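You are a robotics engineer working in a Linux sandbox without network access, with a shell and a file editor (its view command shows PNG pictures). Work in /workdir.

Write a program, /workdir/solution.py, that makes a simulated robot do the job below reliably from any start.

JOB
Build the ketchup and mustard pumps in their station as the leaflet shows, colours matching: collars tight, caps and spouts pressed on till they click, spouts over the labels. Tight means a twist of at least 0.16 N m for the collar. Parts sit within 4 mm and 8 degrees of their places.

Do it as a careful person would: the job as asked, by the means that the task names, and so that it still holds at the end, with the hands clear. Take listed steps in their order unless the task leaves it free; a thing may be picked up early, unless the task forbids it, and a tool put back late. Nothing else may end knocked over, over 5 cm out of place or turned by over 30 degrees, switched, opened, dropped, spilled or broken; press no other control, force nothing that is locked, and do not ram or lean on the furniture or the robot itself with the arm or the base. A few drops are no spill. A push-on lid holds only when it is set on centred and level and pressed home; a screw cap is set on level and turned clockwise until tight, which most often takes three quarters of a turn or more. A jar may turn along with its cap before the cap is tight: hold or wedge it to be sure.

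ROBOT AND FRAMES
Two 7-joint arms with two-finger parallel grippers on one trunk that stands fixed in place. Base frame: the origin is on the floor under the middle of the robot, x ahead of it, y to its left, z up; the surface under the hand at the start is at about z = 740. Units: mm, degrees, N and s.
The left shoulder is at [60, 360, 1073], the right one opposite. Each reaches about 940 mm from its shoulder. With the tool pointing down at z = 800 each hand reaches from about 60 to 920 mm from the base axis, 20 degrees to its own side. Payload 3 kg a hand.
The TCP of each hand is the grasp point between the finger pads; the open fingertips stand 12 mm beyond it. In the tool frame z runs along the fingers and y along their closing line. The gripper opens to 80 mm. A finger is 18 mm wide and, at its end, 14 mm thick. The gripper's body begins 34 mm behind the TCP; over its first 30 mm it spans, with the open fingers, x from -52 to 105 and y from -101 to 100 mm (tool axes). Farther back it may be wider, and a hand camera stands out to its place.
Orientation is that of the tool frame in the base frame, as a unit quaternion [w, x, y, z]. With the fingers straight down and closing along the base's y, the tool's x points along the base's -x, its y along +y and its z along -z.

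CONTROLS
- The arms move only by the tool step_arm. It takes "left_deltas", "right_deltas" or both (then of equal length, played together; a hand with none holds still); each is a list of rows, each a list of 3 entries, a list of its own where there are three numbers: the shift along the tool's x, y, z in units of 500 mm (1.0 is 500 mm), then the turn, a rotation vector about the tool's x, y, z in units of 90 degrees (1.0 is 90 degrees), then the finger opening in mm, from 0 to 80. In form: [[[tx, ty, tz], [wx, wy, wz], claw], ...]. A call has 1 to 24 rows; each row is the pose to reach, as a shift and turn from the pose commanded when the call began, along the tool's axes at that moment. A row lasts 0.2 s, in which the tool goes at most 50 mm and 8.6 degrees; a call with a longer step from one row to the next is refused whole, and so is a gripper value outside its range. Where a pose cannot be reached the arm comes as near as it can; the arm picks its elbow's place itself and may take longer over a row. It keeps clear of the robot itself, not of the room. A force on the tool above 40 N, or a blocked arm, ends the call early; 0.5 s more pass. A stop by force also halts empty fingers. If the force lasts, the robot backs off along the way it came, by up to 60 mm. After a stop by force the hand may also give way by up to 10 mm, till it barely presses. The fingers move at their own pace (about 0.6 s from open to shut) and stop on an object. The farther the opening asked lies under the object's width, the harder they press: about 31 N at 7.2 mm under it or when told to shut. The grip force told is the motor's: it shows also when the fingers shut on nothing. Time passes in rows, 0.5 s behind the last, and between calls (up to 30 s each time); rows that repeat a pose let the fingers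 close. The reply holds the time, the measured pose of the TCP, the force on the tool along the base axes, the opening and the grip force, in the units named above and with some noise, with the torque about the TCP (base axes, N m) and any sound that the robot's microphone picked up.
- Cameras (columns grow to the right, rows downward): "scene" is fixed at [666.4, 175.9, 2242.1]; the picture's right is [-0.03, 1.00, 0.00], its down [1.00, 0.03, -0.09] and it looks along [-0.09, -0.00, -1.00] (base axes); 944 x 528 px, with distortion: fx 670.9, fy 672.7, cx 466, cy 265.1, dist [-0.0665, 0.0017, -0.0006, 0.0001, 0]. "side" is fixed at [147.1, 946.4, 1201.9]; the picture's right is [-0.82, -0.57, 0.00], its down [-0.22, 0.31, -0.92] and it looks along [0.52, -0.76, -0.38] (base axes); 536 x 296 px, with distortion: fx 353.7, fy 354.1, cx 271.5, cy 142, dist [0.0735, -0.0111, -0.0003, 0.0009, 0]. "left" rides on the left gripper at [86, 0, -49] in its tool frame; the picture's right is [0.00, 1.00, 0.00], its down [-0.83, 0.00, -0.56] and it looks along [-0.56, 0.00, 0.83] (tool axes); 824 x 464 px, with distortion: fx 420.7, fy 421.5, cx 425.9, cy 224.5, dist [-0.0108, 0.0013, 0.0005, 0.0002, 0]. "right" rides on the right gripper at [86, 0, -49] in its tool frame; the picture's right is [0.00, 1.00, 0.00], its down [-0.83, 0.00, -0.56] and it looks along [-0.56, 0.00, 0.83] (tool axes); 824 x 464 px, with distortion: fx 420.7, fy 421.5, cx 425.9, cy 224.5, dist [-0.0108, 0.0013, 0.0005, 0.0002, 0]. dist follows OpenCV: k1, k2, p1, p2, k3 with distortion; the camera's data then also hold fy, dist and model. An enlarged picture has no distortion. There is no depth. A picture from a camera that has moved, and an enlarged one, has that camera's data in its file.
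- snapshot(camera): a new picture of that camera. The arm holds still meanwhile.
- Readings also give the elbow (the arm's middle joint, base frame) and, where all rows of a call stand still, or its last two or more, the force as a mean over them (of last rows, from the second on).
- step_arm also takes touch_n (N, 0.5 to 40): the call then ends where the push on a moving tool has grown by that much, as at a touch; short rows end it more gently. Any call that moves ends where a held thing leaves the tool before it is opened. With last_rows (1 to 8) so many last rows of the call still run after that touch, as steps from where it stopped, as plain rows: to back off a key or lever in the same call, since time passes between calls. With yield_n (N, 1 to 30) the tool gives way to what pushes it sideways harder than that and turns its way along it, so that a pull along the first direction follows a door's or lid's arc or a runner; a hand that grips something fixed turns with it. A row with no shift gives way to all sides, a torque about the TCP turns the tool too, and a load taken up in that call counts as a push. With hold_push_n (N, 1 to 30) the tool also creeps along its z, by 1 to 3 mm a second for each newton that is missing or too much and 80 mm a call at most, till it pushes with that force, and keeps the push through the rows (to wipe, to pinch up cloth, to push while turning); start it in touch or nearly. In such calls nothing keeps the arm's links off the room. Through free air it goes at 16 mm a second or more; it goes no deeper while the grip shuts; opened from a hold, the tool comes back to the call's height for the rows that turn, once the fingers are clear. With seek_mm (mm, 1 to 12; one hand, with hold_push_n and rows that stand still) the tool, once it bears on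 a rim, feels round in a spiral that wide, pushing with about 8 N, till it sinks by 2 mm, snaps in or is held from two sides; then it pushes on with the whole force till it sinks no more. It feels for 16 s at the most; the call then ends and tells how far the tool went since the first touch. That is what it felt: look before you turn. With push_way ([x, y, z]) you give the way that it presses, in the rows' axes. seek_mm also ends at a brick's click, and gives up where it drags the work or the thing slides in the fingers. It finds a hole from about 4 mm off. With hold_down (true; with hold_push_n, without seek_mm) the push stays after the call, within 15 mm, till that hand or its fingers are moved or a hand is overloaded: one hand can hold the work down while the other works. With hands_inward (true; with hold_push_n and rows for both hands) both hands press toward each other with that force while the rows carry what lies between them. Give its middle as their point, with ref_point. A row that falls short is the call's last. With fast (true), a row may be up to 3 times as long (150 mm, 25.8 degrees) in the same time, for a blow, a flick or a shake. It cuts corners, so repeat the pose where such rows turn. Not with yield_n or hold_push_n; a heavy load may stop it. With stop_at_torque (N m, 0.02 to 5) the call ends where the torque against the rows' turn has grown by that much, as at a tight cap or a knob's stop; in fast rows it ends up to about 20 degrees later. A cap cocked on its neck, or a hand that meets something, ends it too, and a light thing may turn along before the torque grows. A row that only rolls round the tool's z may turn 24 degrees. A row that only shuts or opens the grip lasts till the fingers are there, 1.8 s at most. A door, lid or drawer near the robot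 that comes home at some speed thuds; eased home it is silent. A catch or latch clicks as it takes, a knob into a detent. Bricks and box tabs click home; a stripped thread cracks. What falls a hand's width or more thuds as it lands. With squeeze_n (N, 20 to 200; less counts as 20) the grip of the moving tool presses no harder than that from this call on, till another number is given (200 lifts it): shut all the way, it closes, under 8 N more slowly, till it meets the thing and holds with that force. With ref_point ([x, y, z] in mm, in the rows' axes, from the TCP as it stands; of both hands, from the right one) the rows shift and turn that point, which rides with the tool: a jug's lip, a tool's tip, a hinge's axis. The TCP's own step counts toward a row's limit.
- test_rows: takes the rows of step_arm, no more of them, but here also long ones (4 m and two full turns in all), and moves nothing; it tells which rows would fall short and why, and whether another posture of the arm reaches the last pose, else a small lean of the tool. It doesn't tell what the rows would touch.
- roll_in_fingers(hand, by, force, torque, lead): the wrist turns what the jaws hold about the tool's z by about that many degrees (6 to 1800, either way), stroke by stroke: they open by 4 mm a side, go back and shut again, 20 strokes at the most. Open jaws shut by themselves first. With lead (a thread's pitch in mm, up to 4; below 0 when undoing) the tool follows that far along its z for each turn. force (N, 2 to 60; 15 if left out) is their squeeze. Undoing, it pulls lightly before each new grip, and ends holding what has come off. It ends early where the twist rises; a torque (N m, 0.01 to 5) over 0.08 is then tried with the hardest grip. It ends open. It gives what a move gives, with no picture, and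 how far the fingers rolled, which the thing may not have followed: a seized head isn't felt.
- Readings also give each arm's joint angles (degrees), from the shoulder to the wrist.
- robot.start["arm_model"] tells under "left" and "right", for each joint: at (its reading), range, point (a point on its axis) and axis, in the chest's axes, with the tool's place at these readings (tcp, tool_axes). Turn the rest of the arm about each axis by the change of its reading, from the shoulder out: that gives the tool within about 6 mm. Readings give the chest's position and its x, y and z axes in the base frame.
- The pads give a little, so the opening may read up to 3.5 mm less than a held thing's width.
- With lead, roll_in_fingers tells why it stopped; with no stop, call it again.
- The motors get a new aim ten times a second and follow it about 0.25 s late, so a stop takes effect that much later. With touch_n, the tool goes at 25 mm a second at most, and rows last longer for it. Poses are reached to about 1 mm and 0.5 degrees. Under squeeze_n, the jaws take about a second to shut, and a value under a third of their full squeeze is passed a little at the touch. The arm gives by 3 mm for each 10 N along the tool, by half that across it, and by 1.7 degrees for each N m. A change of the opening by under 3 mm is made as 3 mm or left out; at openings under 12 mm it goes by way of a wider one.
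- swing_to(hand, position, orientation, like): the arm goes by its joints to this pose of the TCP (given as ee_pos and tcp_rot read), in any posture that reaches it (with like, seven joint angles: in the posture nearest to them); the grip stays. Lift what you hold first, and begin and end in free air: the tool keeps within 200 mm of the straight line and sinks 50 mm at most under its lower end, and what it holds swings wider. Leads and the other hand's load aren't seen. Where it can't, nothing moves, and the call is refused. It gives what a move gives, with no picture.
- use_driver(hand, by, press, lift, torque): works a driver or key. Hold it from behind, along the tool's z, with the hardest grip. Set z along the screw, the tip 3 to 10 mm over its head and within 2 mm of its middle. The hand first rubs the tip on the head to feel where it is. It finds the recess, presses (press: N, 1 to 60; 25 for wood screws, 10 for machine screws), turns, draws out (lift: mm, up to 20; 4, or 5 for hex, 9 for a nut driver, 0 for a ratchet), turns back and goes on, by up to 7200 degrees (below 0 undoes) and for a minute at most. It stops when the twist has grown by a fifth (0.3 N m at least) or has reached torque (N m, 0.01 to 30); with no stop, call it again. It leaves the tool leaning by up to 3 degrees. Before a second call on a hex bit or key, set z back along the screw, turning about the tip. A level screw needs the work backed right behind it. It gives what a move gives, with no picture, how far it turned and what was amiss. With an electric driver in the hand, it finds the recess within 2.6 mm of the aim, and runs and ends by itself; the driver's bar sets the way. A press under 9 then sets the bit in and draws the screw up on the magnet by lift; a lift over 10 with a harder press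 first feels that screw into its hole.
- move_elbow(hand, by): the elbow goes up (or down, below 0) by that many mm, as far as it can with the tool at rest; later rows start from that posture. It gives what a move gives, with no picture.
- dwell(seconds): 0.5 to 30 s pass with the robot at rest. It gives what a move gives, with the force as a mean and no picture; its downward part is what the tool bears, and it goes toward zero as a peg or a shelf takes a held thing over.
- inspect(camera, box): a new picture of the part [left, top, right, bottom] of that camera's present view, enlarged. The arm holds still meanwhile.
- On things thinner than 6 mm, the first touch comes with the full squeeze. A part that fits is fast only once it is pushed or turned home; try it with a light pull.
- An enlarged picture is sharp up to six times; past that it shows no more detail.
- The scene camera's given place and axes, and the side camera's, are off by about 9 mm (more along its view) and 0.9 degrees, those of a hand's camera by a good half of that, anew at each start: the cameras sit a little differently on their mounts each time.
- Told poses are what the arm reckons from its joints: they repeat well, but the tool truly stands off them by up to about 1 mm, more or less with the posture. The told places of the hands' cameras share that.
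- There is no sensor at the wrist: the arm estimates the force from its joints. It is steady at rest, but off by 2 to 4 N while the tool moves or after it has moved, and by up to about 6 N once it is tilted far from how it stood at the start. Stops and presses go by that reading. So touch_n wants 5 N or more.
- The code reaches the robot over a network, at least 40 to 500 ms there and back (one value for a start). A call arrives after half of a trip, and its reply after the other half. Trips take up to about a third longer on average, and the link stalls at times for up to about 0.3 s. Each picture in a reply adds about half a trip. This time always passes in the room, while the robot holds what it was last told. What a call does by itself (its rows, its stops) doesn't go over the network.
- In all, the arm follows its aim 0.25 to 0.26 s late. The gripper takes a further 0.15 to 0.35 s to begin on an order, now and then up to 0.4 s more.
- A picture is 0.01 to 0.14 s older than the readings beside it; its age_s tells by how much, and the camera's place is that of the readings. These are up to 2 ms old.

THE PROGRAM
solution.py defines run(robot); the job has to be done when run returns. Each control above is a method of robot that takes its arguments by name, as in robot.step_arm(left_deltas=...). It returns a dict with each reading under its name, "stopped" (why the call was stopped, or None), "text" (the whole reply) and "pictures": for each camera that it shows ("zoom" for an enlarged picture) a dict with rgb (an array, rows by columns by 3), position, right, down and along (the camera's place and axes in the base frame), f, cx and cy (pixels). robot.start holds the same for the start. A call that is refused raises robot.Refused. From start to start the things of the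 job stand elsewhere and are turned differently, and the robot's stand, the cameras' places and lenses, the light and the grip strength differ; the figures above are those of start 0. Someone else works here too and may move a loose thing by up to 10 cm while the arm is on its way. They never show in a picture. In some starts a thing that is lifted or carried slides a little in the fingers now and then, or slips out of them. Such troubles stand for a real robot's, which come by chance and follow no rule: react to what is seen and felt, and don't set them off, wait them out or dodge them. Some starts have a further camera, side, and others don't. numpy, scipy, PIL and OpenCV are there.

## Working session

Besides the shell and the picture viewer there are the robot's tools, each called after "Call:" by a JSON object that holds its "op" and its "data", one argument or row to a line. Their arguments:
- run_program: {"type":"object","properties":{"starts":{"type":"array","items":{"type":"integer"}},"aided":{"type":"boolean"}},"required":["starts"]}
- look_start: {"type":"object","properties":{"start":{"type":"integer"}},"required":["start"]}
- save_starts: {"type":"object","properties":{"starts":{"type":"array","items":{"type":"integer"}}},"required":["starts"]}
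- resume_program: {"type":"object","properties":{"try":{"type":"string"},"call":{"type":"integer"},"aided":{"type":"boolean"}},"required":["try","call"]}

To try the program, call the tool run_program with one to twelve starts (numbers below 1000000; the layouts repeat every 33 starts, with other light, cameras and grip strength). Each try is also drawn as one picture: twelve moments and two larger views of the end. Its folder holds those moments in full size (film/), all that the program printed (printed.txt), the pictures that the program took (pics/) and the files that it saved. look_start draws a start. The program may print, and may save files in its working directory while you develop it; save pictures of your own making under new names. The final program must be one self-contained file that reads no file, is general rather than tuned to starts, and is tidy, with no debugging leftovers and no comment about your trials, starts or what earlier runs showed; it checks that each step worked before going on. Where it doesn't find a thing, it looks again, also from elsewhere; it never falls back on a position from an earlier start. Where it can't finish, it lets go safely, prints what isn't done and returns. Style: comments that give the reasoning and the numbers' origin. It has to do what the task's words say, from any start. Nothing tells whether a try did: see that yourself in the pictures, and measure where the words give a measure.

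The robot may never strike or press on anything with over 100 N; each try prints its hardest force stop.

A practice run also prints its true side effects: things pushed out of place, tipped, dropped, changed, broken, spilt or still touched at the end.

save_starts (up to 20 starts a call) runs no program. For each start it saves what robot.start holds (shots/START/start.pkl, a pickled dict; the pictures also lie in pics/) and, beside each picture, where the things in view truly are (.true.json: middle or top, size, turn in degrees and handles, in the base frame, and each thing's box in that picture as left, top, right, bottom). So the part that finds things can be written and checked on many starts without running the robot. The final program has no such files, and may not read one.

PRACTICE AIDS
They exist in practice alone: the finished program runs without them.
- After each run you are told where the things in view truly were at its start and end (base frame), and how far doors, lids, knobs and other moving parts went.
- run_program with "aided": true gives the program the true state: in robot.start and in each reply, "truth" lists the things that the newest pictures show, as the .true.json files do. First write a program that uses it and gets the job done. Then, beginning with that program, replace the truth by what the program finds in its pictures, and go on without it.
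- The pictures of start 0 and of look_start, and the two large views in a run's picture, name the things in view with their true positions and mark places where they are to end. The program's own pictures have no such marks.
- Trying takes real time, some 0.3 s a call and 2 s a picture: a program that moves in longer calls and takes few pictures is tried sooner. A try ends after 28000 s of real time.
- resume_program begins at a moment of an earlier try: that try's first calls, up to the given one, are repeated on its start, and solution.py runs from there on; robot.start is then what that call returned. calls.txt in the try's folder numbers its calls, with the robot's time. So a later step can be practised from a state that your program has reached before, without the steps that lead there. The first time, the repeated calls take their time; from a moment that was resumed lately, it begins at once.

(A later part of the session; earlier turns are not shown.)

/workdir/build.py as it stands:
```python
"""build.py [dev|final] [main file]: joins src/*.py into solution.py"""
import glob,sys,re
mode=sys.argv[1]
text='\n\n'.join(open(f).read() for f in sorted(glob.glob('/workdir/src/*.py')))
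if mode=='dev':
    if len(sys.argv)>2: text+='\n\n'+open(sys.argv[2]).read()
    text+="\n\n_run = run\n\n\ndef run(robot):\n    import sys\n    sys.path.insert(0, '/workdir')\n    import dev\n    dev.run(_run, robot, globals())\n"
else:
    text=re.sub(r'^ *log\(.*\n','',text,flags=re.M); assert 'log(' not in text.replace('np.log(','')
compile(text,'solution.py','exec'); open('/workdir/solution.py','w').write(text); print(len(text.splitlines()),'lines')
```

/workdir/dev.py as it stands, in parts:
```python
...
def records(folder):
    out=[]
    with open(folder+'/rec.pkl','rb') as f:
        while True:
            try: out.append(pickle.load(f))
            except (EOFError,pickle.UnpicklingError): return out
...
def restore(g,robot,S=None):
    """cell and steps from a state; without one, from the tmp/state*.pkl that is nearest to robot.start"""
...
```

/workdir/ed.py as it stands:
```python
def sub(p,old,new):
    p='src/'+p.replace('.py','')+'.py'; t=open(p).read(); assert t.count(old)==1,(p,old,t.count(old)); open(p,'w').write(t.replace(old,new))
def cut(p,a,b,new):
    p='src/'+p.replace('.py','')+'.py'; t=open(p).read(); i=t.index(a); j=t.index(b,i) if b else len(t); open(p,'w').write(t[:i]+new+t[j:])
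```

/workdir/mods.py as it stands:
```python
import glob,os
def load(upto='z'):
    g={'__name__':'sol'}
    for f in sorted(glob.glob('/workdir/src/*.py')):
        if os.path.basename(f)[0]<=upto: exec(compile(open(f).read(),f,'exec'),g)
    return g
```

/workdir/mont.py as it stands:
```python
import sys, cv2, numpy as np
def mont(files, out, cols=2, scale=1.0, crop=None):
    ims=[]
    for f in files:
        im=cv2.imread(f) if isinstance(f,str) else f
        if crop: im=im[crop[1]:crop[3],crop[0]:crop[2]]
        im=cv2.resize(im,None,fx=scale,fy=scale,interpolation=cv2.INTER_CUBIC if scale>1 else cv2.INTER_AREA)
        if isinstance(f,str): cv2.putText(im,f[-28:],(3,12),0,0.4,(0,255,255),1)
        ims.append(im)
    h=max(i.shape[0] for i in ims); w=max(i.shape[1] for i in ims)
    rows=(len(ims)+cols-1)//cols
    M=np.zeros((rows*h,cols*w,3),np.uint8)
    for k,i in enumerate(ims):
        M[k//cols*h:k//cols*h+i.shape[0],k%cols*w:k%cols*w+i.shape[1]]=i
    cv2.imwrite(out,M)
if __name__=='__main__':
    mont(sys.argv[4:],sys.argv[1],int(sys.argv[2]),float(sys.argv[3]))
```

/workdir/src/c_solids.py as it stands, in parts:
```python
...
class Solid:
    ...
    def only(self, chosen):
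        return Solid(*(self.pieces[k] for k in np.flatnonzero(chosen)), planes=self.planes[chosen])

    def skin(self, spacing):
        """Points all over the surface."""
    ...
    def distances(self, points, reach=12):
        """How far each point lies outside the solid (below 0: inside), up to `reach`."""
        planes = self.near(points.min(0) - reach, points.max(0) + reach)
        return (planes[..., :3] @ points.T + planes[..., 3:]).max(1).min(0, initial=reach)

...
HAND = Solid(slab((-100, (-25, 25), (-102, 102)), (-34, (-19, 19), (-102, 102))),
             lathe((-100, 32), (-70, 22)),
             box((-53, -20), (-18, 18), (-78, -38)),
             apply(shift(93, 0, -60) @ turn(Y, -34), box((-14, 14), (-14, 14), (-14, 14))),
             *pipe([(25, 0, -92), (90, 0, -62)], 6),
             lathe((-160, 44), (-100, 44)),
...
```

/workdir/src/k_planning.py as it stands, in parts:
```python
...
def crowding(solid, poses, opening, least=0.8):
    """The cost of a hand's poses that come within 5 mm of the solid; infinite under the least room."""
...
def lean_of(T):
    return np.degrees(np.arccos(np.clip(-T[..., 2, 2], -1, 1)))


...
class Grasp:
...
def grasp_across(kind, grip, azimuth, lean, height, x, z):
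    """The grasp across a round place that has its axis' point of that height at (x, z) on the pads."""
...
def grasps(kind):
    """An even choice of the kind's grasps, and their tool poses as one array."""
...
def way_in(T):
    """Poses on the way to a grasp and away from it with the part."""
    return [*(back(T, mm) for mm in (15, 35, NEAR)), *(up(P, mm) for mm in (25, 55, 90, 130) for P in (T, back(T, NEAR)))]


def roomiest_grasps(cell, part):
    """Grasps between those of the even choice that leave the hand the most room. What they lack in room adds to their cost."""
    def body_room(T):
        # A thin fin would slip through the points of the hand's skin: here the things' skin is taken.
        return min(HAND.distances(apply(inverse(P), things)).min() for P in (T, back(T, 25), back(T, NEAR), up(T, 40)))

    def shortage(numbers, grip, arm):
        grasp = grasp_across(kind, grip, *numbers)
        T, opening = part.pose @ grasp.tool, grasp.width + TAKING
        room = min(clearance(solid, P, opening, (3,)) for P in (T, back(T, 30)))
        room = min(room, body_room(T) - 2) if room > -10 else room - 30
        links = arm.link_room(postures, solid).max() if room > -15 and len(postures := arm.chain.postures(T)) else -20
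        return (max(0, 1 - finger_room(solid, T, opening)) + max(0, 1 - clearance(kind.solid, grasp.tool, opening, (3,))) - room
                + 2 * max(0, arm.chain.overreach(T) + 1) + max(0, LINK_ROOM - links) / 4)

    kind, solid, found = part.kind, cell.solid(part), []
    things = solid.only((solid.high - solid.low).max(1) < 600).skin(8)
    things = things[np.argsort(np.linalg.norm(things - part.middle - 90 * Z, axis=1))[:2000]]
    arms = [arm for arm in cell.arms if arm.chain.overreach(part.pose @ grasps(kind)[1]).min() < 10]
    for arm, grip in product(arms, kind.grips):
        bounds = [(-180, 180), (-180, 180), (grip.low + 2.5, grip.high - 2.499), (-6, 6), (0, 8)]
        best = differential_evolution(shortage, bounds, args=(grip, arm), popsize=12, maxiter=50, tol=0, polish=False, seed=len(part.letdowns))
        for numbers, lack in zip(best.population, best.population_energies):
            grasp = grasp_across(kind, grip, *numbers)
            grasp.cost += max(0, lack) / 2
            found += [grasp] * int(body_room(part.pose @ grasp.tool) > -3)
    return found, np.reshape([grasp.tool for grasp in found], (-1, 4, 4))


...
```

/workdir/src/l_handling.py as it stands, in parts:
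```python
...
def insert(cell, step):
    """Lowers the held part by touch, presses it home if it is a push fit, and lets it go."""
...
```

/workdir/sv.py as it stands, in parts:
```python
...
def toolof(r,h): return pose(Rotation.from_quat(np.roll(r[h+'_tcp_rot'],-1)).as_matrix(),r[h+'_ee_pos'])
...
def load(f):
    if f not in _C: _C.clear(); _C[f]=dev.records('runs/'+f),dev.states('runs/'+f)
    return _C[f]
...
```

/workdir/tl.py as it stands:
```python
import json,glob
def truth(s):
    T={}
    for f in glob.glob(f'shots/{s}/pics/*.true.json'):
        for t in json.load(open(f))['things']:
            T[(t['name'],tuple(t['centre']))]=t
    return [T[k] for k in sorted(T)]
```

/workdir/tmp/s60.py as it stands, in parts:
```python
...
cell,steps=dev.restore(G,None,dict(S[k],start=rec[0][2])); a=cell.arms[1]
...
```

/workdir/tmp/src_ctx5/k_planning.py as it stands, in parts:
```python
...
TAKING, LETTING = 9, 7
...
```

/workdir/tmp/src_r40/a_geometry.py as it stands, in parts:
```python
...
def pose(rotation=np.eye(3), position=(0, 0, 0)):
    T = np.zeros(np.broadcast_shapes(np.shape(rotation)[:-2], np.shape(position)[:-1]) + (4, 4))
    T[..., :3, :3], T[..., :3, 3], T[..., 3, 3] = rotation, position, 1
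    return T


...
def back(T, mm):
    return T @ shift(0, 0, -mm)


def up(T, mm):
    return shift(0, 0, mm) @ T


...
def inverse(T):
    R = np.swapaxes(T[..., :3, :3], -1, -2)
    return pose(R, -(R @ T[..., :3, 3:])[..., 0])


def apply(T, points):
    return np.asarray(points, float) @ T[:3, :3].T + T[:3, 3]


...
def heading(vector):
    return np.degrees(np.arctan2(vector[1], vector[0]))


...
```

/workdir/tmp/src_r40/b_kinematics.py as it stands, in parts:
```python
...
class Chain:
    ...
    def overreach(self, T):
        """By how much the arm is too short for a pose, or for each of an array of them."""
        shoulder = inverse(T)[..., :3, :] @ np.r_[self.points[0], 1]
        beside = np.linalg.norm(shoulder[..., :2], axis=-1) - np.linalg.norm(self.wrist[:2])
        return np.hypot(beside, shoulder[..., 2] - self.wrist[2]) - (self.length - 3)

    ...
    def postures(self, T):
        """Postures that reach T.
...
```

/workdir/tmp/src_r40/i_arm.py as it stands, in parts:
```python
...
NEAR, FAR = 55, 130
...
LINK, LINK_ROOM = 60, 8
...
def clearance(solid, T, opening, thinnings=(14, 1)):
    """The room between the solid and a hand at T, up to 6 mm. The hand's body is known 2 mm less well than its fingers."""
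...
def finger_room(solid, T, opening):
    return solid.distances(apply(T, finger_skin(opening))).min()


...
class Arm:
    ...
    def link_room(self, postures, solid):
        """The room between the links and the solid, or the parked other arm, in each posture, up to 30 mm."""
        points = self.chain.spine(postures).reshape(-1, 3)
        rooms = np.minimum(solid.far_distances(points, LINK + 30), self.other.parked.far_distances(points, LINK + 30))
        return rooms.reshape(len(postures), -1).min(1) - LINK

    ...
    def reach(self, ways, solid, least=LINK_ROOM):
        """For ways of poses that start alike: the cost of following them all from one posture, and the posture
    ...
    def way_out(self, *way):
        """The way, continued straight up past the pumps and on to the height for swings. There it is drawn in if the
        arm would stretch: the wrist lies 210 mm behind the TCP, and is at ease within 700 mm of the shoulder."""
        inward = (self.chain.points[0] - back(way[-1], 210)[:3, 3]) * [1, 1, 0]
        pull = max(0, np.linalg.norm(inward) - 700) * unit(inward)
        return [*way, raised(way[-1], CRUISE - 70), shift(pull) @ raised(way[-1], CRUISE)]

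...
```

```bash
cat /tmp/bash_jobs.1000/be32fcb8eba1/stdout | tail -40; cat /tmp/bash_jobs.1000/be32fcb8eba1/stderr | tail; cd /workdir; cat src/i_arm.py
```

```text
694 0 cost 14.0 lean 21.8 az 97 over -1.0 z 756.6 true room [(-1.6), (-1.1), (-2.3)] finger 2.1 25 at [ 23.  -22.1 -95.8] cam [-92.2 -11.  -37.1]
694 1 cost 12.6 lean 21.7 az -82 over -1.0 z 756.5 true room [(-1.6), (-0.9), (-1.2)] finger 2.0 22 at [ -37.8   19.5 -101.6] cam [92.  13.  36.9]
694 2 cost 14.0 lean 21.8 az 97 over -1.0 z 756.5 true room [(-1.7), (-1.1), (-2.3)] finger 2.1 25 at [ 22.9 -22.1 -95.8] cam [-92.2 -11.  -37.1]
157 0 cost 14.7 lean 21.0 az 96 over -1.0 z 755.8 true room [(-3.6), (-2.1), (-0.8)] finger 1.4 26 at [ 20.9 -21.8 -96.4] cam [-92.9  -9.4 -35.8]
157 1 cost 14.4 lean 20.4 az -82 over -1.0 z 755.4 true room [(-3.4), (-1.7), (-2.0)] finger 1.0 25 at [-21.3  20.1 -96.4] cam [92.9 12.4 34.8]
157 2 cost 14.8 lean 20.9 az 96 over -0.9 z 755.8 true room [(-3.7), (-2.1), (-0.9)] finger 1.3 25 at [ 20.9 -21.7 -96.3] cam [-93.   -9.5 -35.6]
033_start24 284 red cap left cost 4.3 lean 34 -> ('left', (4.5), 35, -4.6) 26
033_start24 467 red plunger left cost 14.2 lean 27 -> None 73
033_start24 155 yellow spout right cost 2.3 lean 20 -> ('left', (4.3), 27, -4.6) 110
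033_start24 519 red plunger left cost 13.0 lean 30 -> None 80
033_start24 441 red plunger left cost 11.6 lean 4 -> None 78
036_start64 81 steel ball left cost 2.8 lean 12 -> ('left', (2.3), 14, -4.6) 48
038_start123 213 red cap left cost 4.2 lean 34 -> ('left', (4.1), 33, -4.6) 27
033_start24 493 red plunger left cost 10.6 lean 33 -> None 80
039_start156 157 red cap left cost 4.8 lean 34 -> ('left', (4.6), 34, -4.6) 28
040_start186 80 red collar left cost 0.5 lean 7 -> ('left', (3.9), 14, 0.8) 1
036_start39 103 steel ball left cost 2.0 lean 3 -> None 23
040_start189 199 red cap left cost 3.9 lean 32 -> ('left', (4.2), 33, -4.6) 27
038_start123 81 yellow spout left cost 3.7 lean 24 -> ('left', (4.3), 20, -4.6) 112
039_start156 102 yellow spout left cost 5.7 lean 27 -> ('left', (3.3), 26, -4.6) 117
040_start171 546 steel ball left cost 1.9 lean 3 -> None 24
040_start189 81 yellow spout right cost 2.5 lean 23 -> ('right', (3.5), 16, 0.8) 2
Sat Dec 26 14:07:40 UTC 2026
# ----------------------------------------------------------------------------------------------
# An arm: its readings, its moves, and the room that it needs.
# ----------------------------------------------------------------------------------------------

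# Swings begin and end with the TCP this high. They may sink by 50 mm, a held part hangs up to 95 mm
# lower, and a finished pump stands 180 mm above the table.
CRUISE = TABLE + 300
# A hand comes in along its fingers from this far: on a thing at rest, and on one in the other hand.
NEAR, FAR = 55, 130
# The fingers open this much wider than a part to take it, and to let it go; they are all but shut to push it.
TAKING, LETTING, PUSHING = 9, 7, 3
# The force reading is up to 4 N off in motion; the station slides at about 14 N from the side.
TOUCH = 8
# The links lie within this distance of their middle line, the wrist with 10 mm to spare. They are given more
# room than that, as the robot doesn't keep the elbow quite where it is planned.
LINK, LINK_ROOM = 60, 8
HAND_SKIN = HAND.skin(7)


class Setback(Exception):
    """Something went wrong that a new look and a new try may mend."""


class Refusal(Setback):
    """The robot didn't make a move, or not all of it."""


@lru_cache(None)
def finger_skin(opening):
    return fingers(opening).skin(3.5)


def clearance(solid, T, opening, thinnings=(14, 1)):
    """The room between the solid and a hand at T, up to 6 mm. The hand's body is known 2 mm less well than its fingers."""
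    for thinning in thinnings:
        room = min(solid.distances(apply(T, finger_skin(opening)[::thinning]), 6).min(),
                   solid.distances(apply(T, HAND_SKIN[::thinning]), 8).min() - 2)
        if room < -2:
            break
    return room


def finger_room(solid, T, opening):
    return solid.distances(apply(T, finger_skin(opening))).min()


def rows_through(*way):
    """Poses on straight lines from the first of these through the others, well within a row's limits."""
    return [T for A, B in pairwise(way) for T in between(A, B, 40, 7.5)]


class Arm:
    def __init__(self, cell, side):
        self.cell, self.side, self.chain = cell, side, Chain(cell.robot.start, side)
        self.outward = 1 if side == "left" else -1
        self.rest = leaning([340, 400 * self.outward, CRUISE + 80], 0, 0)
        self.camera, self.offsets, self.opening = CAMERA, np.zeros(7), 80

    def reading(self, name):
        return np.array(self.cell.reading[f"{self.side}_{name}"])

    @property
    def told(self):
        return pose(Rotation.from_quat(np.roll(self.reading("tcp_rot"), -1)).as_matrix(), self.reading("ee_pos"))

    @property
    def tool(self):
        return self.chain.drift(self.posture, self.offsets) @ self.told

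    @property
    def posture(self):
        return np.radians(self.reading("joint angles"))

    @property
    def gap(self):
        return float(self.reading("finger_gap"))

    @property
    def load(self):
        return next((part for part in self.cell.parts if part.holder is self), None)

    @property
    def other(self):
        return next(arm for arm in self.cell.arms if arm is not self)

    def hand(self):
        return (HAND + fingers(self.gap)).at(self.tool)

    def links(self, q, T):
        """The arm from the elbow to the hand as a pipe."""
        return Solid(*pipe(self.chain.spine(q)[[0, 1, 2, 4, 6, 7, 8]], LINK + 5), *pipe(apply(T, [-290 * Z, -150 * Z]), LINK - 5))

    def solid(self):
        return self.hand() + self.links(self.posture, self.tool)

    @cached_property
    def parked(self):
        """The room that the arm takes up even when it is out of the way."""
        return HAND.at(self.rest) + self.links(min(self.chain.postures(self.rest), key=self.chain.strain), self.rest)

    def has_room(self, q, solid, margin):
        """Whether hand, load, wrist and elbow keep that far from the solid in this posture."""
        skin = [HAND_SKIN[::5], finger_skin(self.opening)[::5]] + ([apply(self.load.place, self.load.kind.skin)] if self.load else [])
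        return (solid.distances(apply(self.chain.forward(q)[0], np.vstack(skin)), margin).min() >= margin
                and solid.distances(self.chain.spine(q), margin + LINK).min() >= margin + LINK)

    def link_room(self, postures, solid):
        """The room between the links and the solid, or the parked other arm, in each posture, up to 30 mm."""
        points = self.chain.spine(postures).reshape(-1, 3)
        rooms = np.minimum(solid.far_distances(points, LINK + 30), self.other.parked.far_distances(points, LINK + 30))
        return rooms.reshape(len(postures), -1).min(1) - LINK

    def posture_costs(self, postures, solid, least):
        room = self.link_room(postures, solid)
        return np.where(room > least, self.chain.strain(postures) / 2 + 2 * (1 - room / 30) ** 2, np.inf)

    def postures(self, T, solid, least=LINK_ROOM):
        """Up to three different postures for T, the best first."""
        options, chosen = self.chain.postures(T), []
        costs = self.posture_costs(options, solid, least) if len(options) else []
        for k in np.argsort(costs)[:40]:
            if len(chosen) < 3 and costs[k] < np.inf and all(np.abs(options[k] - q).max() > 0.3 for q in chosen):
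                chosen.append(options[k])
        return chosen

    def reach(self, ways, solid, least=LINK_ROOM):
        """For ways of poses that start alike: the cost of following them all from one posture, and the posture
        in which the first way then ends. An easy posture costs nothing."""
        best = np.inf, None
        for q in self.postures(ways[0][0], solid, least) if self.chain.overreach(np.concatenate(ways)).max() < 0 else []:
            if best[0] > 0.5 and all(paths := [self.chain.follow(q, way) for way in ways]):
                cost = max(0, self.posture_costs(np.vstack([q, *paths]), solid, least).max() - 0.4)
                best = (cost, paths[0][-1]) if cost < best[0] else best
        dead_ends = sum(arm is self and np.less(apart(T, ways[0][-1]), (60, 30)).all() for arm, T in self.cell.dead_ends)
        return best[0] + 4 * dead_ends, best[1]

    def call(self, control, **arguments):
        """Calls a control and keeps its readings; a lost load or a bump is a setback."""
        try:
            reply = self.cell.reading = getattr(self.cell.robot, control)(**arguments)
        except self.cell.robot.Refused as refusal:
            raise Refusal(f"the robot refused a move: {refusal}") from refusal
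        stopped = reply["stopped"] or ""
        self.cell.sounds += " ".join(re.findall(r"heard:.*", reply["text"]))
        log(self.side, control, self.tool[:3, 3], "F", self.reading("force"), "M", self.reading("ft_torque") * 100, "gap", self.gap, stopped, *re.findall(r"(?m)^(?!left_|right_|chest|time|stopped|left joints|right joints).+", reply["text"]))
        for arm in self.cell.arms:
            # A held thing reads up to 3.5 mm under its width.
            part = arm.load
            if part and (arm.gap < part.grip.width - 5 or arm is self and "left the tool" in stopped):
                part.lose()
                raise Setback(f"the {part} slipped out of the {arm.side} hand")
        if ("limit" in stopped or "block" in stopped) and "touch_n" not in arguments:
            raise Setback(f"the {self.side} arm met something")
        return stopped

    def play(self, poses, start=None, **options):
        """Goes through the poses, a row each. Rows count from the commanded pose, which is taken to be the tool's
        unless it is given. Gives the reason if the arm was stopped on the way."""
        stopped = ""
        for k in range(0, len(poses), 24):
            steps = [inverse(poses[k - 1] if k else self.tool if start is None else start) @ T for T in poses[k:k + 24]]
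            rows = [[(D[:3, 3] / 500).tolist(), (rotation_vector(D) / (np.pi / 2)).tolist(), float(self.opening)] for D in steps]
            stopped = stopped or self.call("step_arm", **{f"{self.side}_deltas": rows}, **options)
        return stopped

    def move(self, *way):
        """Rows count from the commanded pose, which a press leaves deeper than the tool: a second call makes up for that."""
        self.play(rows_through(self.tool, *way))
        if apart(self.tool, way[-1])[0] > 6:
            self.play(rows_through(self.tool, way[-1]))
        if apart(self.tool, way[-1])[0] > 15:
            raise Refusal(f"the {self.side} arm fell short")

    def feel_way(self, T):
        """Goes towards T till it touches something. After a soft touch it tries once more, as the force reading wavers."""
        for _ in range(2):
            start = self.tool
            stopped = self.play(rows_through(self.tool, T), touch_n=TOUCH)
            if "as was asked" not in stopped or min(apart(self.tool, T)[0], apart(self.tool, start)[0]) < 1.5 or np.linalg.norm(self.reading("force")) > TOUCH:
                break

    def set_fingers(self, opening):
        self.opening = opening
        self.play([self.tool])

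    def press(self, newtons, **options):
        """Pushes straight down with this force for two seconds."""
        self.play([self.tool] * 10, hold_push_n=newtons, push_way=(-self.tool[2, :3]).tolist(), **options)

    def let_go(self, distance=NEAR):
        """Opens the fingers if they are shut, and draws them back."""
        if self.opening == 0:
            self.set_fingers(min(80, self.gap + LETTING + 1.5))
        self.move(back(self.tool, distance))

    def way_out(self, *way):
        """The way, continued straight up past the pumps and on to the height for swings. There it is drawn in if the
        arm would stretch: the wrist lies 210 mm behind the TCP, and is at ease within 700 mm of the shoulder."""
        inward = (self.chain.points[0] - back(way[-1], 210)[:3, 3]) * [1, 1, 0]
        pull = max(0, np.linalg.norm(inward) - 700) * unit(inward)
        return [*way, raised(way[-1], CRUISE - 70), shift(pull) @ raised(way[-1], CRUISE)]

    def rise(self):
        if self.tool[2, 3] < CRUISE - 30:
            self.move(*self.way_out(self.tool)[1:])

    def descend(self, T):
        self.move(raised(T, CRUISE - 70), T)

    def park(self):
        if apart(self.tool, self.rest)[0] > 30:
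            self.swing(self.rest, beside_other=True)

    def routes(self, ends):
        """Ways through joint space to one of these postures: first straight, then by a stop at which each joint has
        done its own share of the way, and which strays ever farther."""
        chance = np.random.default_rng(int(self.cell.reading["time"]))
        yield from ([end] for end in ends)
        for stray, end in zip(np.linspace(0, 0.8, 400), cycle(ends)):
            stop = self.posture + chance.random(7) * (end - self.posture) + chance.normal(0, stray, 7)
            if self.chain.room(stop) > 10 and stop[3] > np.radians(45):
                yield [stop, end]

    def is_free(self, route, solid):
        """Whether the route is clear of the solid, and keeps to the bounds within which the robot swings."""
        legs = [np.linspace(a, b, 13) for a, b in zip([self.posture, *route], route)]
        for leg in legs:
            path = self.chain.forward(leg)[0][:, :3, 3]
            aside = np.linalg.norm(path[:, None] - np.linspace(path[0], path[-1], 25), axis=2).min(1)
            if aside.max() > 195 or path[:, 2].min() < path[[0, -1], 2].min() - 48:
                return False
        return all(self.has_room(q, solid, 15) for q in np.vstack([leg[1:] for leg in legs])[:-1])

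    def swing(self, T, like=None, beside_other=False):
        """Through free air to T, in the planned posture if there is one. The other arm makes room unless it is meant to be near."""
        if like is not None:
            self.cell.last_gate = self, T
        # With a joint at its end the arm may not get all the way up; the route is checked from wherever it is.
        with suppress(Refusal):
            self.rise()
        line = np.linspace(self.tool[:3, 3], T[:3, 3], 8)
        if not beside_other and self.other.solid().distances(np.vstack([line, line + 200 * Z]), 260).min() < 260:
            self.other.park()
        solid = self.cell.solid(self.load) + self.other.solid()
        routes = self.routes(([] if like is None else [like]) + self.postures(T, solid))
        # The robot refuses a way on which it would meet itself.
        for route in islice((route for route in routes if self.is_free(route, solid)), 15):
            with suppress(Refusal):
                for aim, q in zip([*self.chain.forward(np.array(route))[0][:-1], T], route):
                    self.call("swing_to", hand=self.side, position=aim[:3, 3].tolist(), like=np.degrees(q).tolist(),
                              orientation=np.roll(Rotation.from_matrix(aim[:3, :3]).as_quat(), 1).tolist())
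                return
        self.cell.dead_ends.append((self, T))
        raise Setback(f"the {self.side} arm finds no way")

    def look(self):
        """A picture of this hand's camera, once the arm is at rest: it follows its aim late."""
        self.call("dwell", seconds=0.5)
        picture = self.cell.robot.snapshot(camera=self.side)["pictures"][self.side]
        return View(picture, self, fingers(self.gap).at(self.tool) + self.other.solid())
```

```bash
cd /workdir; cat tmp/lg.sh; sh tmp/lg.sh 036 39 100 125 | cut -c1-220; echo ------; sh tmp/lg.sh 040 171 540 570 | cut -c1-220; cat tmp/s60.py
```

```text
#!/bin/bash
# lg.sh run start from to [all]
awk -v a=$3 -v b=$4 '{n=substr($1,2)+0; if($1 ~ /^\[/) cur=n; if(cur>=a && cur<=b) print}' runs/$1_start$2/log.txt | if [ -z "$5" ]; then grep -vE "(swing_to|dwell|step_arm|turned)"; else grep -v dwell | sed -E 's/; the commanded pose[^;]*//; s/stopped in row/STOP/; s/the force on the tool changed by as much as was asked/touch/; s/step_arm //'; fi | cut -c1-${W:-200}
[101 193s] PLACED red body   ERR [-0.6  1.3  0.5] tilt 0/0 yaw -91/-91.0
[103 195s] pump red [669.6 202.1 839.6] 0.84 moved [ 0.2 -0.1 -0.4] 0.1 ERR [-0.4  1.1  0.1] tilt 0/0 yaw -91/-91.0
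[103 195s] PICK steel ball left cost 2.0 lean 3 rel 3 [ 3.1 -0.1  7.8] 14 -3.5
[108 223s] confirm steel ball hidden ERR [ 0.5 -0.3  0. ] tilt 0/0
[110 228s] SETDOWN steel ball [ 584. -116.  763.] 1.7
------
[541 1251s] PLACED steel ball   ERR [ 1.9  0.  -0.4] tilt 0/6
[546 1258s] PICK steel ball left cost 1.9 lean 3 rel 3 [ 1.2 -0.   7.9] 14 -3.5
[551 1283s] confirm steel ball hidden ERR [-0.8 -2.4 -0.1] tilt 0/0
[553 1287s] SETDOWN steel ball [ 556.  -144.   762.7] 0.9
import sys; sys.path.insert(0,'.')
from sv import *
rec,S=load('040_start189')
k=int(sys.argv[1])
cell,steps=dev.restore(G,None,dict(S[k],start=rec[0][2])); a=cell.arms[1]
b=[p for p in cell.parts if p.kind is BALL and not p.built and p.pose is not None and p.middle[0]>850][0]
sol=cell.solid(b); near=sol.only((sol.high[:,2]>800)&(sol.low[:,0]<900)&(sol.low[:,1]<0)&(sol.high[:,1]>-260)&(sol.low[:,0]>600)).skin(2); near=near[np.linalg.norm(near-b.middle,axis=1)<220]
for n in range(3):
    b.letdowns=[np.zeros(3)]*n; t=time.time(); p=picking(cell,b)
    if not p: print(n,None,time.time()-t); continue
    T=b.pose@p.grasp.tool
    print(k,n,'cost',round(p.cost,1),'lean',round(lean_of(T),1),'az',round(heading(T[:,1])),'over',a.chain.overreach(T).round(1),'z',T[2,3].round(1),'true room',[HAND.distances(apply(inverse(P),near)).min().round(1) for P in (T,back(T,25),back(T,55))],'finger',round(finger_room(sol,T,23),1),round(time.time()-t),"at",(lambda Q:Q[HAND.distances(Q).argmin()])(apply(inverse(T),near)),"cam",T[:3,0]*100)
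```

```bash
cd /workdir; cat > tmp/s64.py <<'E'
import sys; sys.path.insert(0,'.')
from sv import *
f,k=sys.argv[1],int(sys.argv[2])
rec,S=load(f); cell,steps=dev.restore(G,None,dict(S[k],start=rec[0][2]))
side='left'; tgt=next(toolof(rec[j][2],side) for j in range(k+1,k+14) if rec[j][0]=='step_arm' and 'touch_n' in rec[j][1])
part=min((p for p in cell.parts if p.kind.name=='ball' and p.pose is not None),key=lambda p:np.linalg.norm(p.middle-tgt[:3,3]))
print(part.middle,tgt[:3,3], apply(inverse(cell.station),part.middle))
solid=cell.solid(part)
things = solid.only((solid.high - solid.low).max(1) < 600).skin(8)
things = things[np.argsort(np.linalg.norm(things - part.middle - 90 * Z, axis=1))[:2000]]
for P in (tgt, back(tgt, 25), back(tgt, NEAR), up(tgt, 40)):
    Q=apply(inverse(P), things); d=HAND.distances(Q); print(d.min().round(1),Q[d.argmin()],things[d.argmin()], clearance(solid,P,23), finger_room(solid,P,23))
E
python tmp/s64.py 036_start39 103; python tmp/s64.py 040_start171 546
```

```text
[649.3 576.5 747. ] [650.7 578.4 754.5] [-439.8  -27.   -88. ]
1.7 [ 31.2   1.8 -81. ] [648.4 551.5 837. ] -1.7190089874253545 0.31857276891889796
9.1 [ 30.1 -89.2 -56.1] [739.4 550.5 837. ] 6.0 12.0
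11.8 [ 30.1 -89.2 -26.1] [739.4 550.5 837. ] 6.0 12.0
8.4 [ 28.  -89.3 -41.2] [739.4 550.5 837. ] 6.0 12.0
[651.4 578.8 747. ] [651.1 580.1 755. ] [-462.3  -25.   -88. ]
0.5 [ 35.5   1.7 -80.3] [649.1 548.6 837. ] -1.3038990175657545 1.8453280980951376
10.4 [ 31.5 -89.3 -55.9] [740.1 550.9 837. ] 6.0 12.0
12.0 [ 31.8   0.6 -25.5] [650.2 552.4 837. ] 6.0 12.0
9.8 [ 29.5 -89.4 -40.9] [740.1 550.9 837. ] 6.0 12.0
```

```bash
cd /workdir; cat >> tmp/s64.py <<'E'
t=time.time(); found,tools=roomiest_grasps(cell,part); print(len(found),time.time()-t)
for g in sorted(found,key=lambda g:g.cost)[:8]:
    T=part.pose@g.tool; a=cell.arms[0]
    print(round(g.cost,1),round(lean_of(T),1),round(heading(T[:,1])),T[:3,3].round(1),'clr',round(clearance(solid,T,23),1),round(clearance(solid,T,14),1),'fr',round(finger_room(solid,T,23),1),'fit',g.fit_cost,'wayin',crowding(solid,way_in(T),23,-4.6),'over',a.chain.overreach(T).round(1),a.reach([a.way_out(T, back(T, NEAR)), a.way_out(T)], solid,-4)[0])
print('was',round(lean_of(tgt),1),round(heading(tgt[:,1])))
E
python tmp/s64.py 036_start39 103 & python tmp/s64.py 040_start171 546 > tmp/o64.txt; wait; cat tmp/o64.txt
```

```text
[649.3 576.5 747. ] [650.7 578.4 754.5] [-439.8  -27.   -88. ]
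1.7 [ 31.2   1.8 -81. ] [648.4 551.5 837. ] -1.7190089874253545 0.31857276891889796
9.1 [ 30.1 -89.2 -56.1] [739.4 550.5 837. ] 6.0 12.0
11.8 [ 30.1 -89.2 -26.1] [739.4 550.5 837. ] 6.0 12.0
8.4 [ 28.  -89.3 -41.2] [739.4 550.5 837. ] 6.0 12.0
60 18.76309370994568
1.0 47.1 179 [649.3 578.6 756.5] clr 1.0 1.1 fr 1.0 fit 0.014349411774054766 wayin 0.0 over -83.0 inf
1.0 47.2 180 [649.3 578.6 756.5] clr 1.0 1.1 fr 1.0 fit 0.014314089650296534 wayin 0.0 over -83.0 inf
1.0 47.2 179 [649.3 578.6 756.5] clr 1.0 1.1 fr 1.0 fit 0.014341511885748053 wayin 0.0 over -82.9 inf
1.0 47.2 179 [649.3 578.6 756.5] clr 1.0 1.1 fr 1.0 fit 0.01438890436318646 wayin 0.0 over -82.8 inf
1.0 47.2 180 [649.3 578.6 756.5] clr 1.0 1.1 fr 1.0 fit 0.014299276763288512 wayin 0.0 over -83.0 inf
1.0 47.2 180 [649.3 578.6 756.5] clr 1.0 1.1 fr 1.0 fit 0.014243533815118874 wayin 0.0 over -83.1 inf
1.0 47.2 179 [649.3 578.6 756.5] clr 1.0 1.1 fr 1.0 fit 0.014439149460483117 wayin 0.0 over -82.8 inf
1.0 47.1 179 [649.3 578.6 756.5] clr 1.0 1.1 fr 1.0 fit 0.01432928071655009 wayin 0.0 over -83.0 inf
was 3.0 179
[651.4 578.8 747. ] [651.1 580.1 755. ] [-462.3  -25.   -88. ]
0.5 [ 35.5   1.7 -80.3] [649.1 548.6 837. ] -1.3038990175657545 1.8453280980951376
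10.4 [ 31.5 -89.3 -55.9] [740.1 550.9 837. ] 6.0 12.0
12.0 [ 31.8   0.6 -25.5] [650.2 552.4 837. ] 6.0 12.0
9.8 [ 29.5 -89.4 -40.9] [740.1 550.9 837. ] 6.0 12.0
60 17.24285101890564
1.0 46.9 176 [651.5 580.6 756.7] clr 1.7 1.7 fr 1.7 fit 0.017226258318657456 wayin 0.0 over -73.4 inf
1.0 46.7 176 [651.5 580.4 756.8] clr 1.6 1.6 fr 1.6 fit 0.017412829885936378 wayin 0.0 over -73.0 inf
1.0 46.9 175 [651.6 580.5 756.8] clr 1.3 1.7 fr 1.3 fit 0.01869219963653548 wayin 0.0 over -69.8 inf
1.0 46.7 177 [651.5 580.5 756.8] clr 1.7 1.7 fr 1.7 fit 0.017962252030848155 wayin 0.0 over -75.8 inf
1.0 46.6 176 [651.5 580.5 756.8] clr 1.6 1.7 fr 1.6 fit 0.017730730929115857 wayin 0.0 over -72.2 inf
1.0 46.9 176 [651.5 580.5 756.8] clr 1.7 1.7 fr 1.7 fit 0.01819237200375846 wayin 0.0 over -73.0 inf
1.0 46.4 174 [651.6 580.4 756.8] clr 1.2 1.5 fr 1.2 fit 0.017519134714529077 wayin 0.0 over -70.3 inf
1.0 46.9 175 [651.6 580.5 756.8] clr 1.6 1.7 fr 1.6 fit 0.01745394419494812 wayin 0.0 over -71.3 inf
was 2.8 179
```

```bash
cd /workdir; python - <<'E'
from ed import *
cut('k_planning','    def shortage(numbers, grip, arm):','    kind, solid, found = part.kind','''    def shortage(numbers, grip, arm, records):
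        grasp = grasp_across(kind, grip, *numbers)
        T, opening = part.pose @ grasp.tool, grasp.width + TAKING
        room = min(clearance(solid, P, opening, (3,)) for P in (T, back(T, 30)))
        room = min(room, body_room(T) - 2) if room > -10 else room - 30
        links = arm.link_room(postures, solid).max() if room > -15 and len(postures := arm.chain.postures(T)) else -20
        lack = (max(0, 1 - finger_room(solid, T, opening)) + max(0, 1 - clearance(kind.solid, grasp.tool, opening, (3,))) - room
                + 2 * max(0, arm.chain.overreach(T) + 1) + max(0, LINK_ROOM - links) / 4)
        # Whether the arm can follow the whole way is dear to find out: it is asked only of a grasp that is clearly the best so far.
        if lack < records[-1] - 0.3:
            if arm.reach([arm.way_out(T, back(T, NEAR)), arm.way_out(T)], solid, -4)[0] == np.inf:
                return lack + 10
            records.append(lack)
        return lack

''')
sub('k_planning','args=(grip, arm), popsize','args=(grip, arm, [10]), popsize')
E
sed -n '/^def roomiest/,/^def picking/p' src/k_planning.py; python build.py dev; (timeout 200 python tmp/s64.py 036_start39 103 | tail -10 & timeout 200 python tmp/s64.py 040_start171 546 > tmp/o64.txt; wait; tail -10 tmp/o64.txt)
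```

```text
def roomiest_grasps(cell, part):
    """Grasps between those of the even choice that leave the hand the most room. What they lack in room adds to their cost."""
    def body_room(T):
        # A thin fin would slip through the points of the hand's skin: here the things' skin is taken.
        return min(HAND.distances(apply(inverse(P), things)).min() for P in (T, back(T, 25), back(T, NEAR), up(T, 40)))

    def shortage(numbers, grip, arm, records):
        grasp = grasp_across(kind, grip, *numbers)
        T, opening = part.pose @ grasp.tool, grasp.width + TAKING
        room = min(clearance(solid, P, opening, (3,)) for P in (T, back(T, 30)))
        room = min(room, body_room(T) - 2) if room > -10 else room - 30
        links = arm.link_room(postures, solid).max() if room > -15 and len(postures := arm.chain.postures(T)) else -20
        lack = (max(0, 1 - finger_room(solid, T, opening)) + max(0, 1 - clearance(kind.solid, grasp.tool, opening, (3,))) - room
                + 2 * max(0, arm.chain.overreach(T) + 1) + max(0, LINK_ROOM - links) / 4)
        # Whether the arm can follow the whole way is dear to find out: it is asked only of a grasp that is clearly the best so far.
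        if lack < records[-1] - 0.3:
            if arm.reach([arm.way_out(T, back(T, NEAR)), arm.way_out(T)], solid, -4)[0] == np.inf:
                return lack + 10
            records.append(lack)
        return lack

    kind, solid, found = part.kind, cell.solid(part), []
    things = solid.only((solid.high - solid.low).max(1) < 600).skin(8)
    things = things[np.argsort(np.linalg.norm(things - part.middle - 90 * Z, axis=1))[:2000]]
    arms = [arm for arm in cell.arms if arm.chain.overreach(part.pose @ grasps(kind)[1]).min() < 10]
    for arm, grip in product(arms, kind.grips):
        bounds = [(-180, 180), (-180, 180), (grip.low + 2.5, grip.high - 2.499), (-6, 6), (0, 8)]
        best = differential_evolution(shortage, bounds, args=(grip, arm, [10]), popsize=12, maxiter=50, tol=0, polish=False, seed=len(part.letdowns))
        for numbers, lack in zip(best.population, best.population_energies):
            grasp = grasp_across(kind, grip, *numbers)
            grasp.cost += max(0, lack) / 2
            found += [grasp] * int(body_room(part.pose @ grasp.tool) > -3)
    return found, np.reshape([grasp.tool for grasp in found], (-1, 4, 4))


def picking(cell, part, onward_costs=lambda arm, grasp: cycle([0]), among=None):
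2486 lines
60 14.753004312515259
1.0 47.2 180 [649.3 578.6 756.5] clr 1.0 1.1 fr 1.0 fit 0.014225843114933466 wayin 0.0 over -83.1 inf
1.0 47.2 180 [649.3 578.6 756.5] clr 1.0 1.1 fr 1.0 fit 0.014244930090151603 wayin 0.0 over -83.0 inf
1.0 47.2 180 [649.3 578.6 756.5] clr 1.0 1.1 fr 1.0 fit 0.014263477970094326 wayin 0.0 over -83.0 inf
1.0 47.2 179 [649.3 578.6 756.5] clr 1.0 1.1 fr 1.0 fit 0.014350584565914575 wayin 0.0 over -82.8 inf
1.0 47.2 180 [649.3 578.6 756.5] clr 1.0 1.1 fr 1.0 fit 0.014272925399118662 wayin 0.0 over -83.0 inf
1.0 47.2 179 [649.3 578.6 756.5] clr 1.0 1.1 fr 1.0 fit 0.014378725244225803 wayin 0.0 over -82.9 inf
1.0 47.2 179 [649.3 578.6 756.5] clr 1.0 1.1 fr 1.0 fit 0.014312000815533495 wayin 0.0 over -82.9 inf
1.0 47.2 180 [649.3 578.6 756.5] clr 1.0 1.1 fr 1.0 fit 0.014311619068360247 wayin 0.0 over -82.9 inf
was 3.0 179
60 19.589406967163086
1.0 45.3 176 [651.6 580.6 756.3] clr 1.1 1.4 fr 1.1 fit 0.0185218350282271 wayin 0.0 over -75.3 inf
1.0 46.6 -179 [651.4 580.9 756.4] clr 1.6 1.6 fr 1.6 fit 0.011921213945174198 wayin 0.0 over -84.4 inf
1.0 45.9 177 [651.5 580.7 756.4] clr 1.6 1.6 fr 1.6 fit 0.018054736479022324 wayin 0.0 over -76.9 inf
1.0 46.2 179 [651.5 580.8 756.5] clr 1.7 1.7 fr 1.7 fit 0.014551001952441652 wayin 0.0 over -80.6 inf
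1.0 45.9 180 [651.4 580.4 756.4] clr 1.6 1.6 fr 1.6 fit 0.014166215430925399 wayin 0.0 over -83.9 inf
1.0 46.6 178 [651.5 580.6 756.4] clr 1.6 1.6 fr 1.6 fit 0.017422916866681182 wayin 0.0 over -78.1 inf
1.0 45.3 175 [651.6 580.5 756.5] clr 1.1 1.1 fr 1.1 fit 0.01848957909421799 wayin 0.0 over -73.2 inf
1.0 45.7 176 [651.5 580.5 756.5] clr 1.2 1.4 fr 1.2 fit 0.018286155780837872 wayin 0.0 over -76.0 inf
was 2.8 179
```

```bash
cd /workdir; python - <<'E'
from ed import *
cut('k_planning','        # Whether the arm can follow the whole way is dear','def picking','''        # Whether the arm can follow the whole way is dear to find out: it is asked only of the best grasp so far.
        if lack < records[-1] - 0.05:
            if arm.reach([arm.way_out(T, back(T, NEAR)), arm.way_out(T)], solid, -4)[0] == np.inf:
                return lack + 10
            records.append(lack)
            grasp.cost += max(0, lack) / 2
            found.extend([grasp] * int(body_room(T) > -3))
        return lack

    kind, solid, found = part.kind, cell.solid(part), []
    things = solid.only((solid.high - solid.low).max(1) < 600).skin(8)
    things = things[np.argsort(np.linalg.norm(things - part.middle - 90 * Z, axis=1))[:2000]]
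    arms = [arm for arm in cell.arms if arm.chain.overreach(part.pose @ grasps(kind)[1]).min() < 10]
    for arm, grip in product(arms, kind.grips):
        bounds = [(-180, 180), (-180, 180), (grip.low + 2.5, grip.high - 2.499), (-6, 6), (0, 8)]
        differential_evolution(shortage, bounds, args=(grip, arm, [14]), popsize=12, maxiter=50, tol=0, polish=False, seed=len(part.letdowns))
    return found, np.reshape([grasp.tool for grasp in found], (-1, 4, 4))


''')
E
python build.py dev; (timeout 250 python tmp/s64.py 036_start39 103 | tail -10 & timeout 250 python tmp/s64.py 040_start171 546 > tmp/o64.txt; wait; tail -10 tmp/o64.txt); (timeout 250 python tmp/s60.py 694 & timeout 250 python tmp/s60.py 157 > tmp/o64.txt; wait; cat tmp/o64.txt)
```

```text
2484 lines
18 23.3396954536438
1.0 46.3 177 [649.4 578.7 755.7] clr 0.5 0.5 fr 0.5 fit 0.017302678419906382 wayin 0.0 over -78.3 1.9100956110326592
1.0 45.3 179 [649.4 578.6 755.3] clr 0.5 0.5 fr 0.5 fit 0.01489051471163616 wayin 0.0 over -84.4 1.5271153347603703
1.0 46.5 -180 [649.3 578.7 756.3] clr 1.0 1.1 fr 1.0 fit 0.012303491049532213 wayin 0.0 over -85.6 2.082948512645615
1.0 46.7 179 [649.3 578.1 756.2] clr 0.9 0.9 fr 0.9 fit 0.016524733195590842 wayin 0.0 over -82.1 2.077980180482648
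1.0 46.9 179 [649.3 578.5 756.6] clr 1.0 1.1 fr 1.0 fit 0.01429925362385073 wayin 0.0 over -83.5 2.220401480988627
1.0 46.5 179 [649.3 578.4 756.6] clr 1.0 1.0 fr 1.0 fit 0.014370979791142277 wayin 0.0 over -84.3 2.0277151556209283
1.0 45.2 179 [649.3 577.9 756.6] clr 0.8 0.8 fr 0.8 fit 0.015780073138515236 wayin 0.0 over -86.8 1.4034742580458581
1.5 41.3 176 [649.5 578.8 755.1] clr -0.2 0.0 fr -0.2 fit 0.017923394536247205 wayin 0.0 over -87.8 0.1438121104242086
was 3.0 179
14 30.482063055038452
1.0 37.0 180 [651.4 579.8 756.2] clr 0.9 0.8 fr 0.9 fit 0.015161563679738544 wayin 0.0 over -102.5 0
1.0 39.3 -180 [651.4 580.  756.2] clr 0.9 1.0 fr 0.9 fit 0.013446949462330333 wayin 0.0 over -98.0 0.6793047789247962
1.0 34.0 -179 [651.4 579.1 756.3] clr 0.5 0.4 fr 0.5 fit 0.014643885690206773 wayin 0.0 over -110.1 0
1.0 42.0 179 [651.4 580.3 756.4] clr 1.4 1.4 fr 1.4 fit 0.012908263630480681 wayin 0.0 over -90.0 1.9937279270847066
1.0 39.5 180 [651.4 579.6 756.6] clr 1.3 1.3 fr 1.3 fit 0.014684135753976936 wayin 0.0 over -97.0 0.7197666792229477
1.0 41.5 180 [651.4 579.6 756.5] clr 1.1 1.2 fr 1.1 fit 0.015074176956396066 wayin 0.0 over -92.8 1.6682133044455139
1.0 37.8 178 [651.4 579.2 756.7] clr 1.1 1.1 fr 1.1 fit 0.017388610322832166 wayin 0.0 over -97.2 0.10274394035639733
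1.0 41.5 180 [651.4 579.8 756.7] clr 1.3 1.3 fr 1.3 fit 0.014143086055797598 wayin 0.0 over -92.7 1.6862133218675392
was 2.8 179
694 0 cost 13.2 lean 22.1 az 96 over -1.0 z 755.7 true room [np.float64(-2.5), np.float64(-0.2), np.float64(-1.0)] finger 1.2 19 at [ 22.2 -22.7 -96.8] cam [-92.1 -10.  -37.6]
694 1 cost 12.7 lean 22.0 az -82 over -1.8 z 756.5 true room [np.float64(-2.0), np.float64(-0.6), np.float64(-0.9)] finger 2.0 15 at [-22.7  21.2 -96. ] cam [91.9 12.6 37.4]
694 2 cost 13.8 lean 21.8 az 97 over -1.0 z 756.6 true room [np.float64(-1.7), np.float64(-0.7), np.float64(-1.6)] finger 2.1 17 at [ 22.9 -22.4 -95.8] cam [-92.2 -10.6 -37.2]
157 0 cost 14.9 lean 20.9 az 96 over -1.0 z 755.8 true room [np.float64(-3.7), np.float64(-2.1), np.float64(-1.0)] finger 1.4 21 at [ 20.9 -21.7 -96.3] cam [-93.   -9.5 -35.6]
157 1 cost 13.5 lean 20.3 az -82 over -1.1 z 755.0 true room [np.float64(-3.4), np.float64(-1.9), np.float64(-2.2)] finger 0.7 18 at [-21.1  20.  -96.6] cam [93.  12.6 34.6]
157 2 cost 15.1 lean 20.9 az 96 over -1.0 z 755.7 true room [np.float64(-3.7), np.float64(-2.1), np.float64(-1.0)] finger 1.3 17 at [ 20.9 -21.6 -96.3] cam [-93.   -9.6 -35.6]
```

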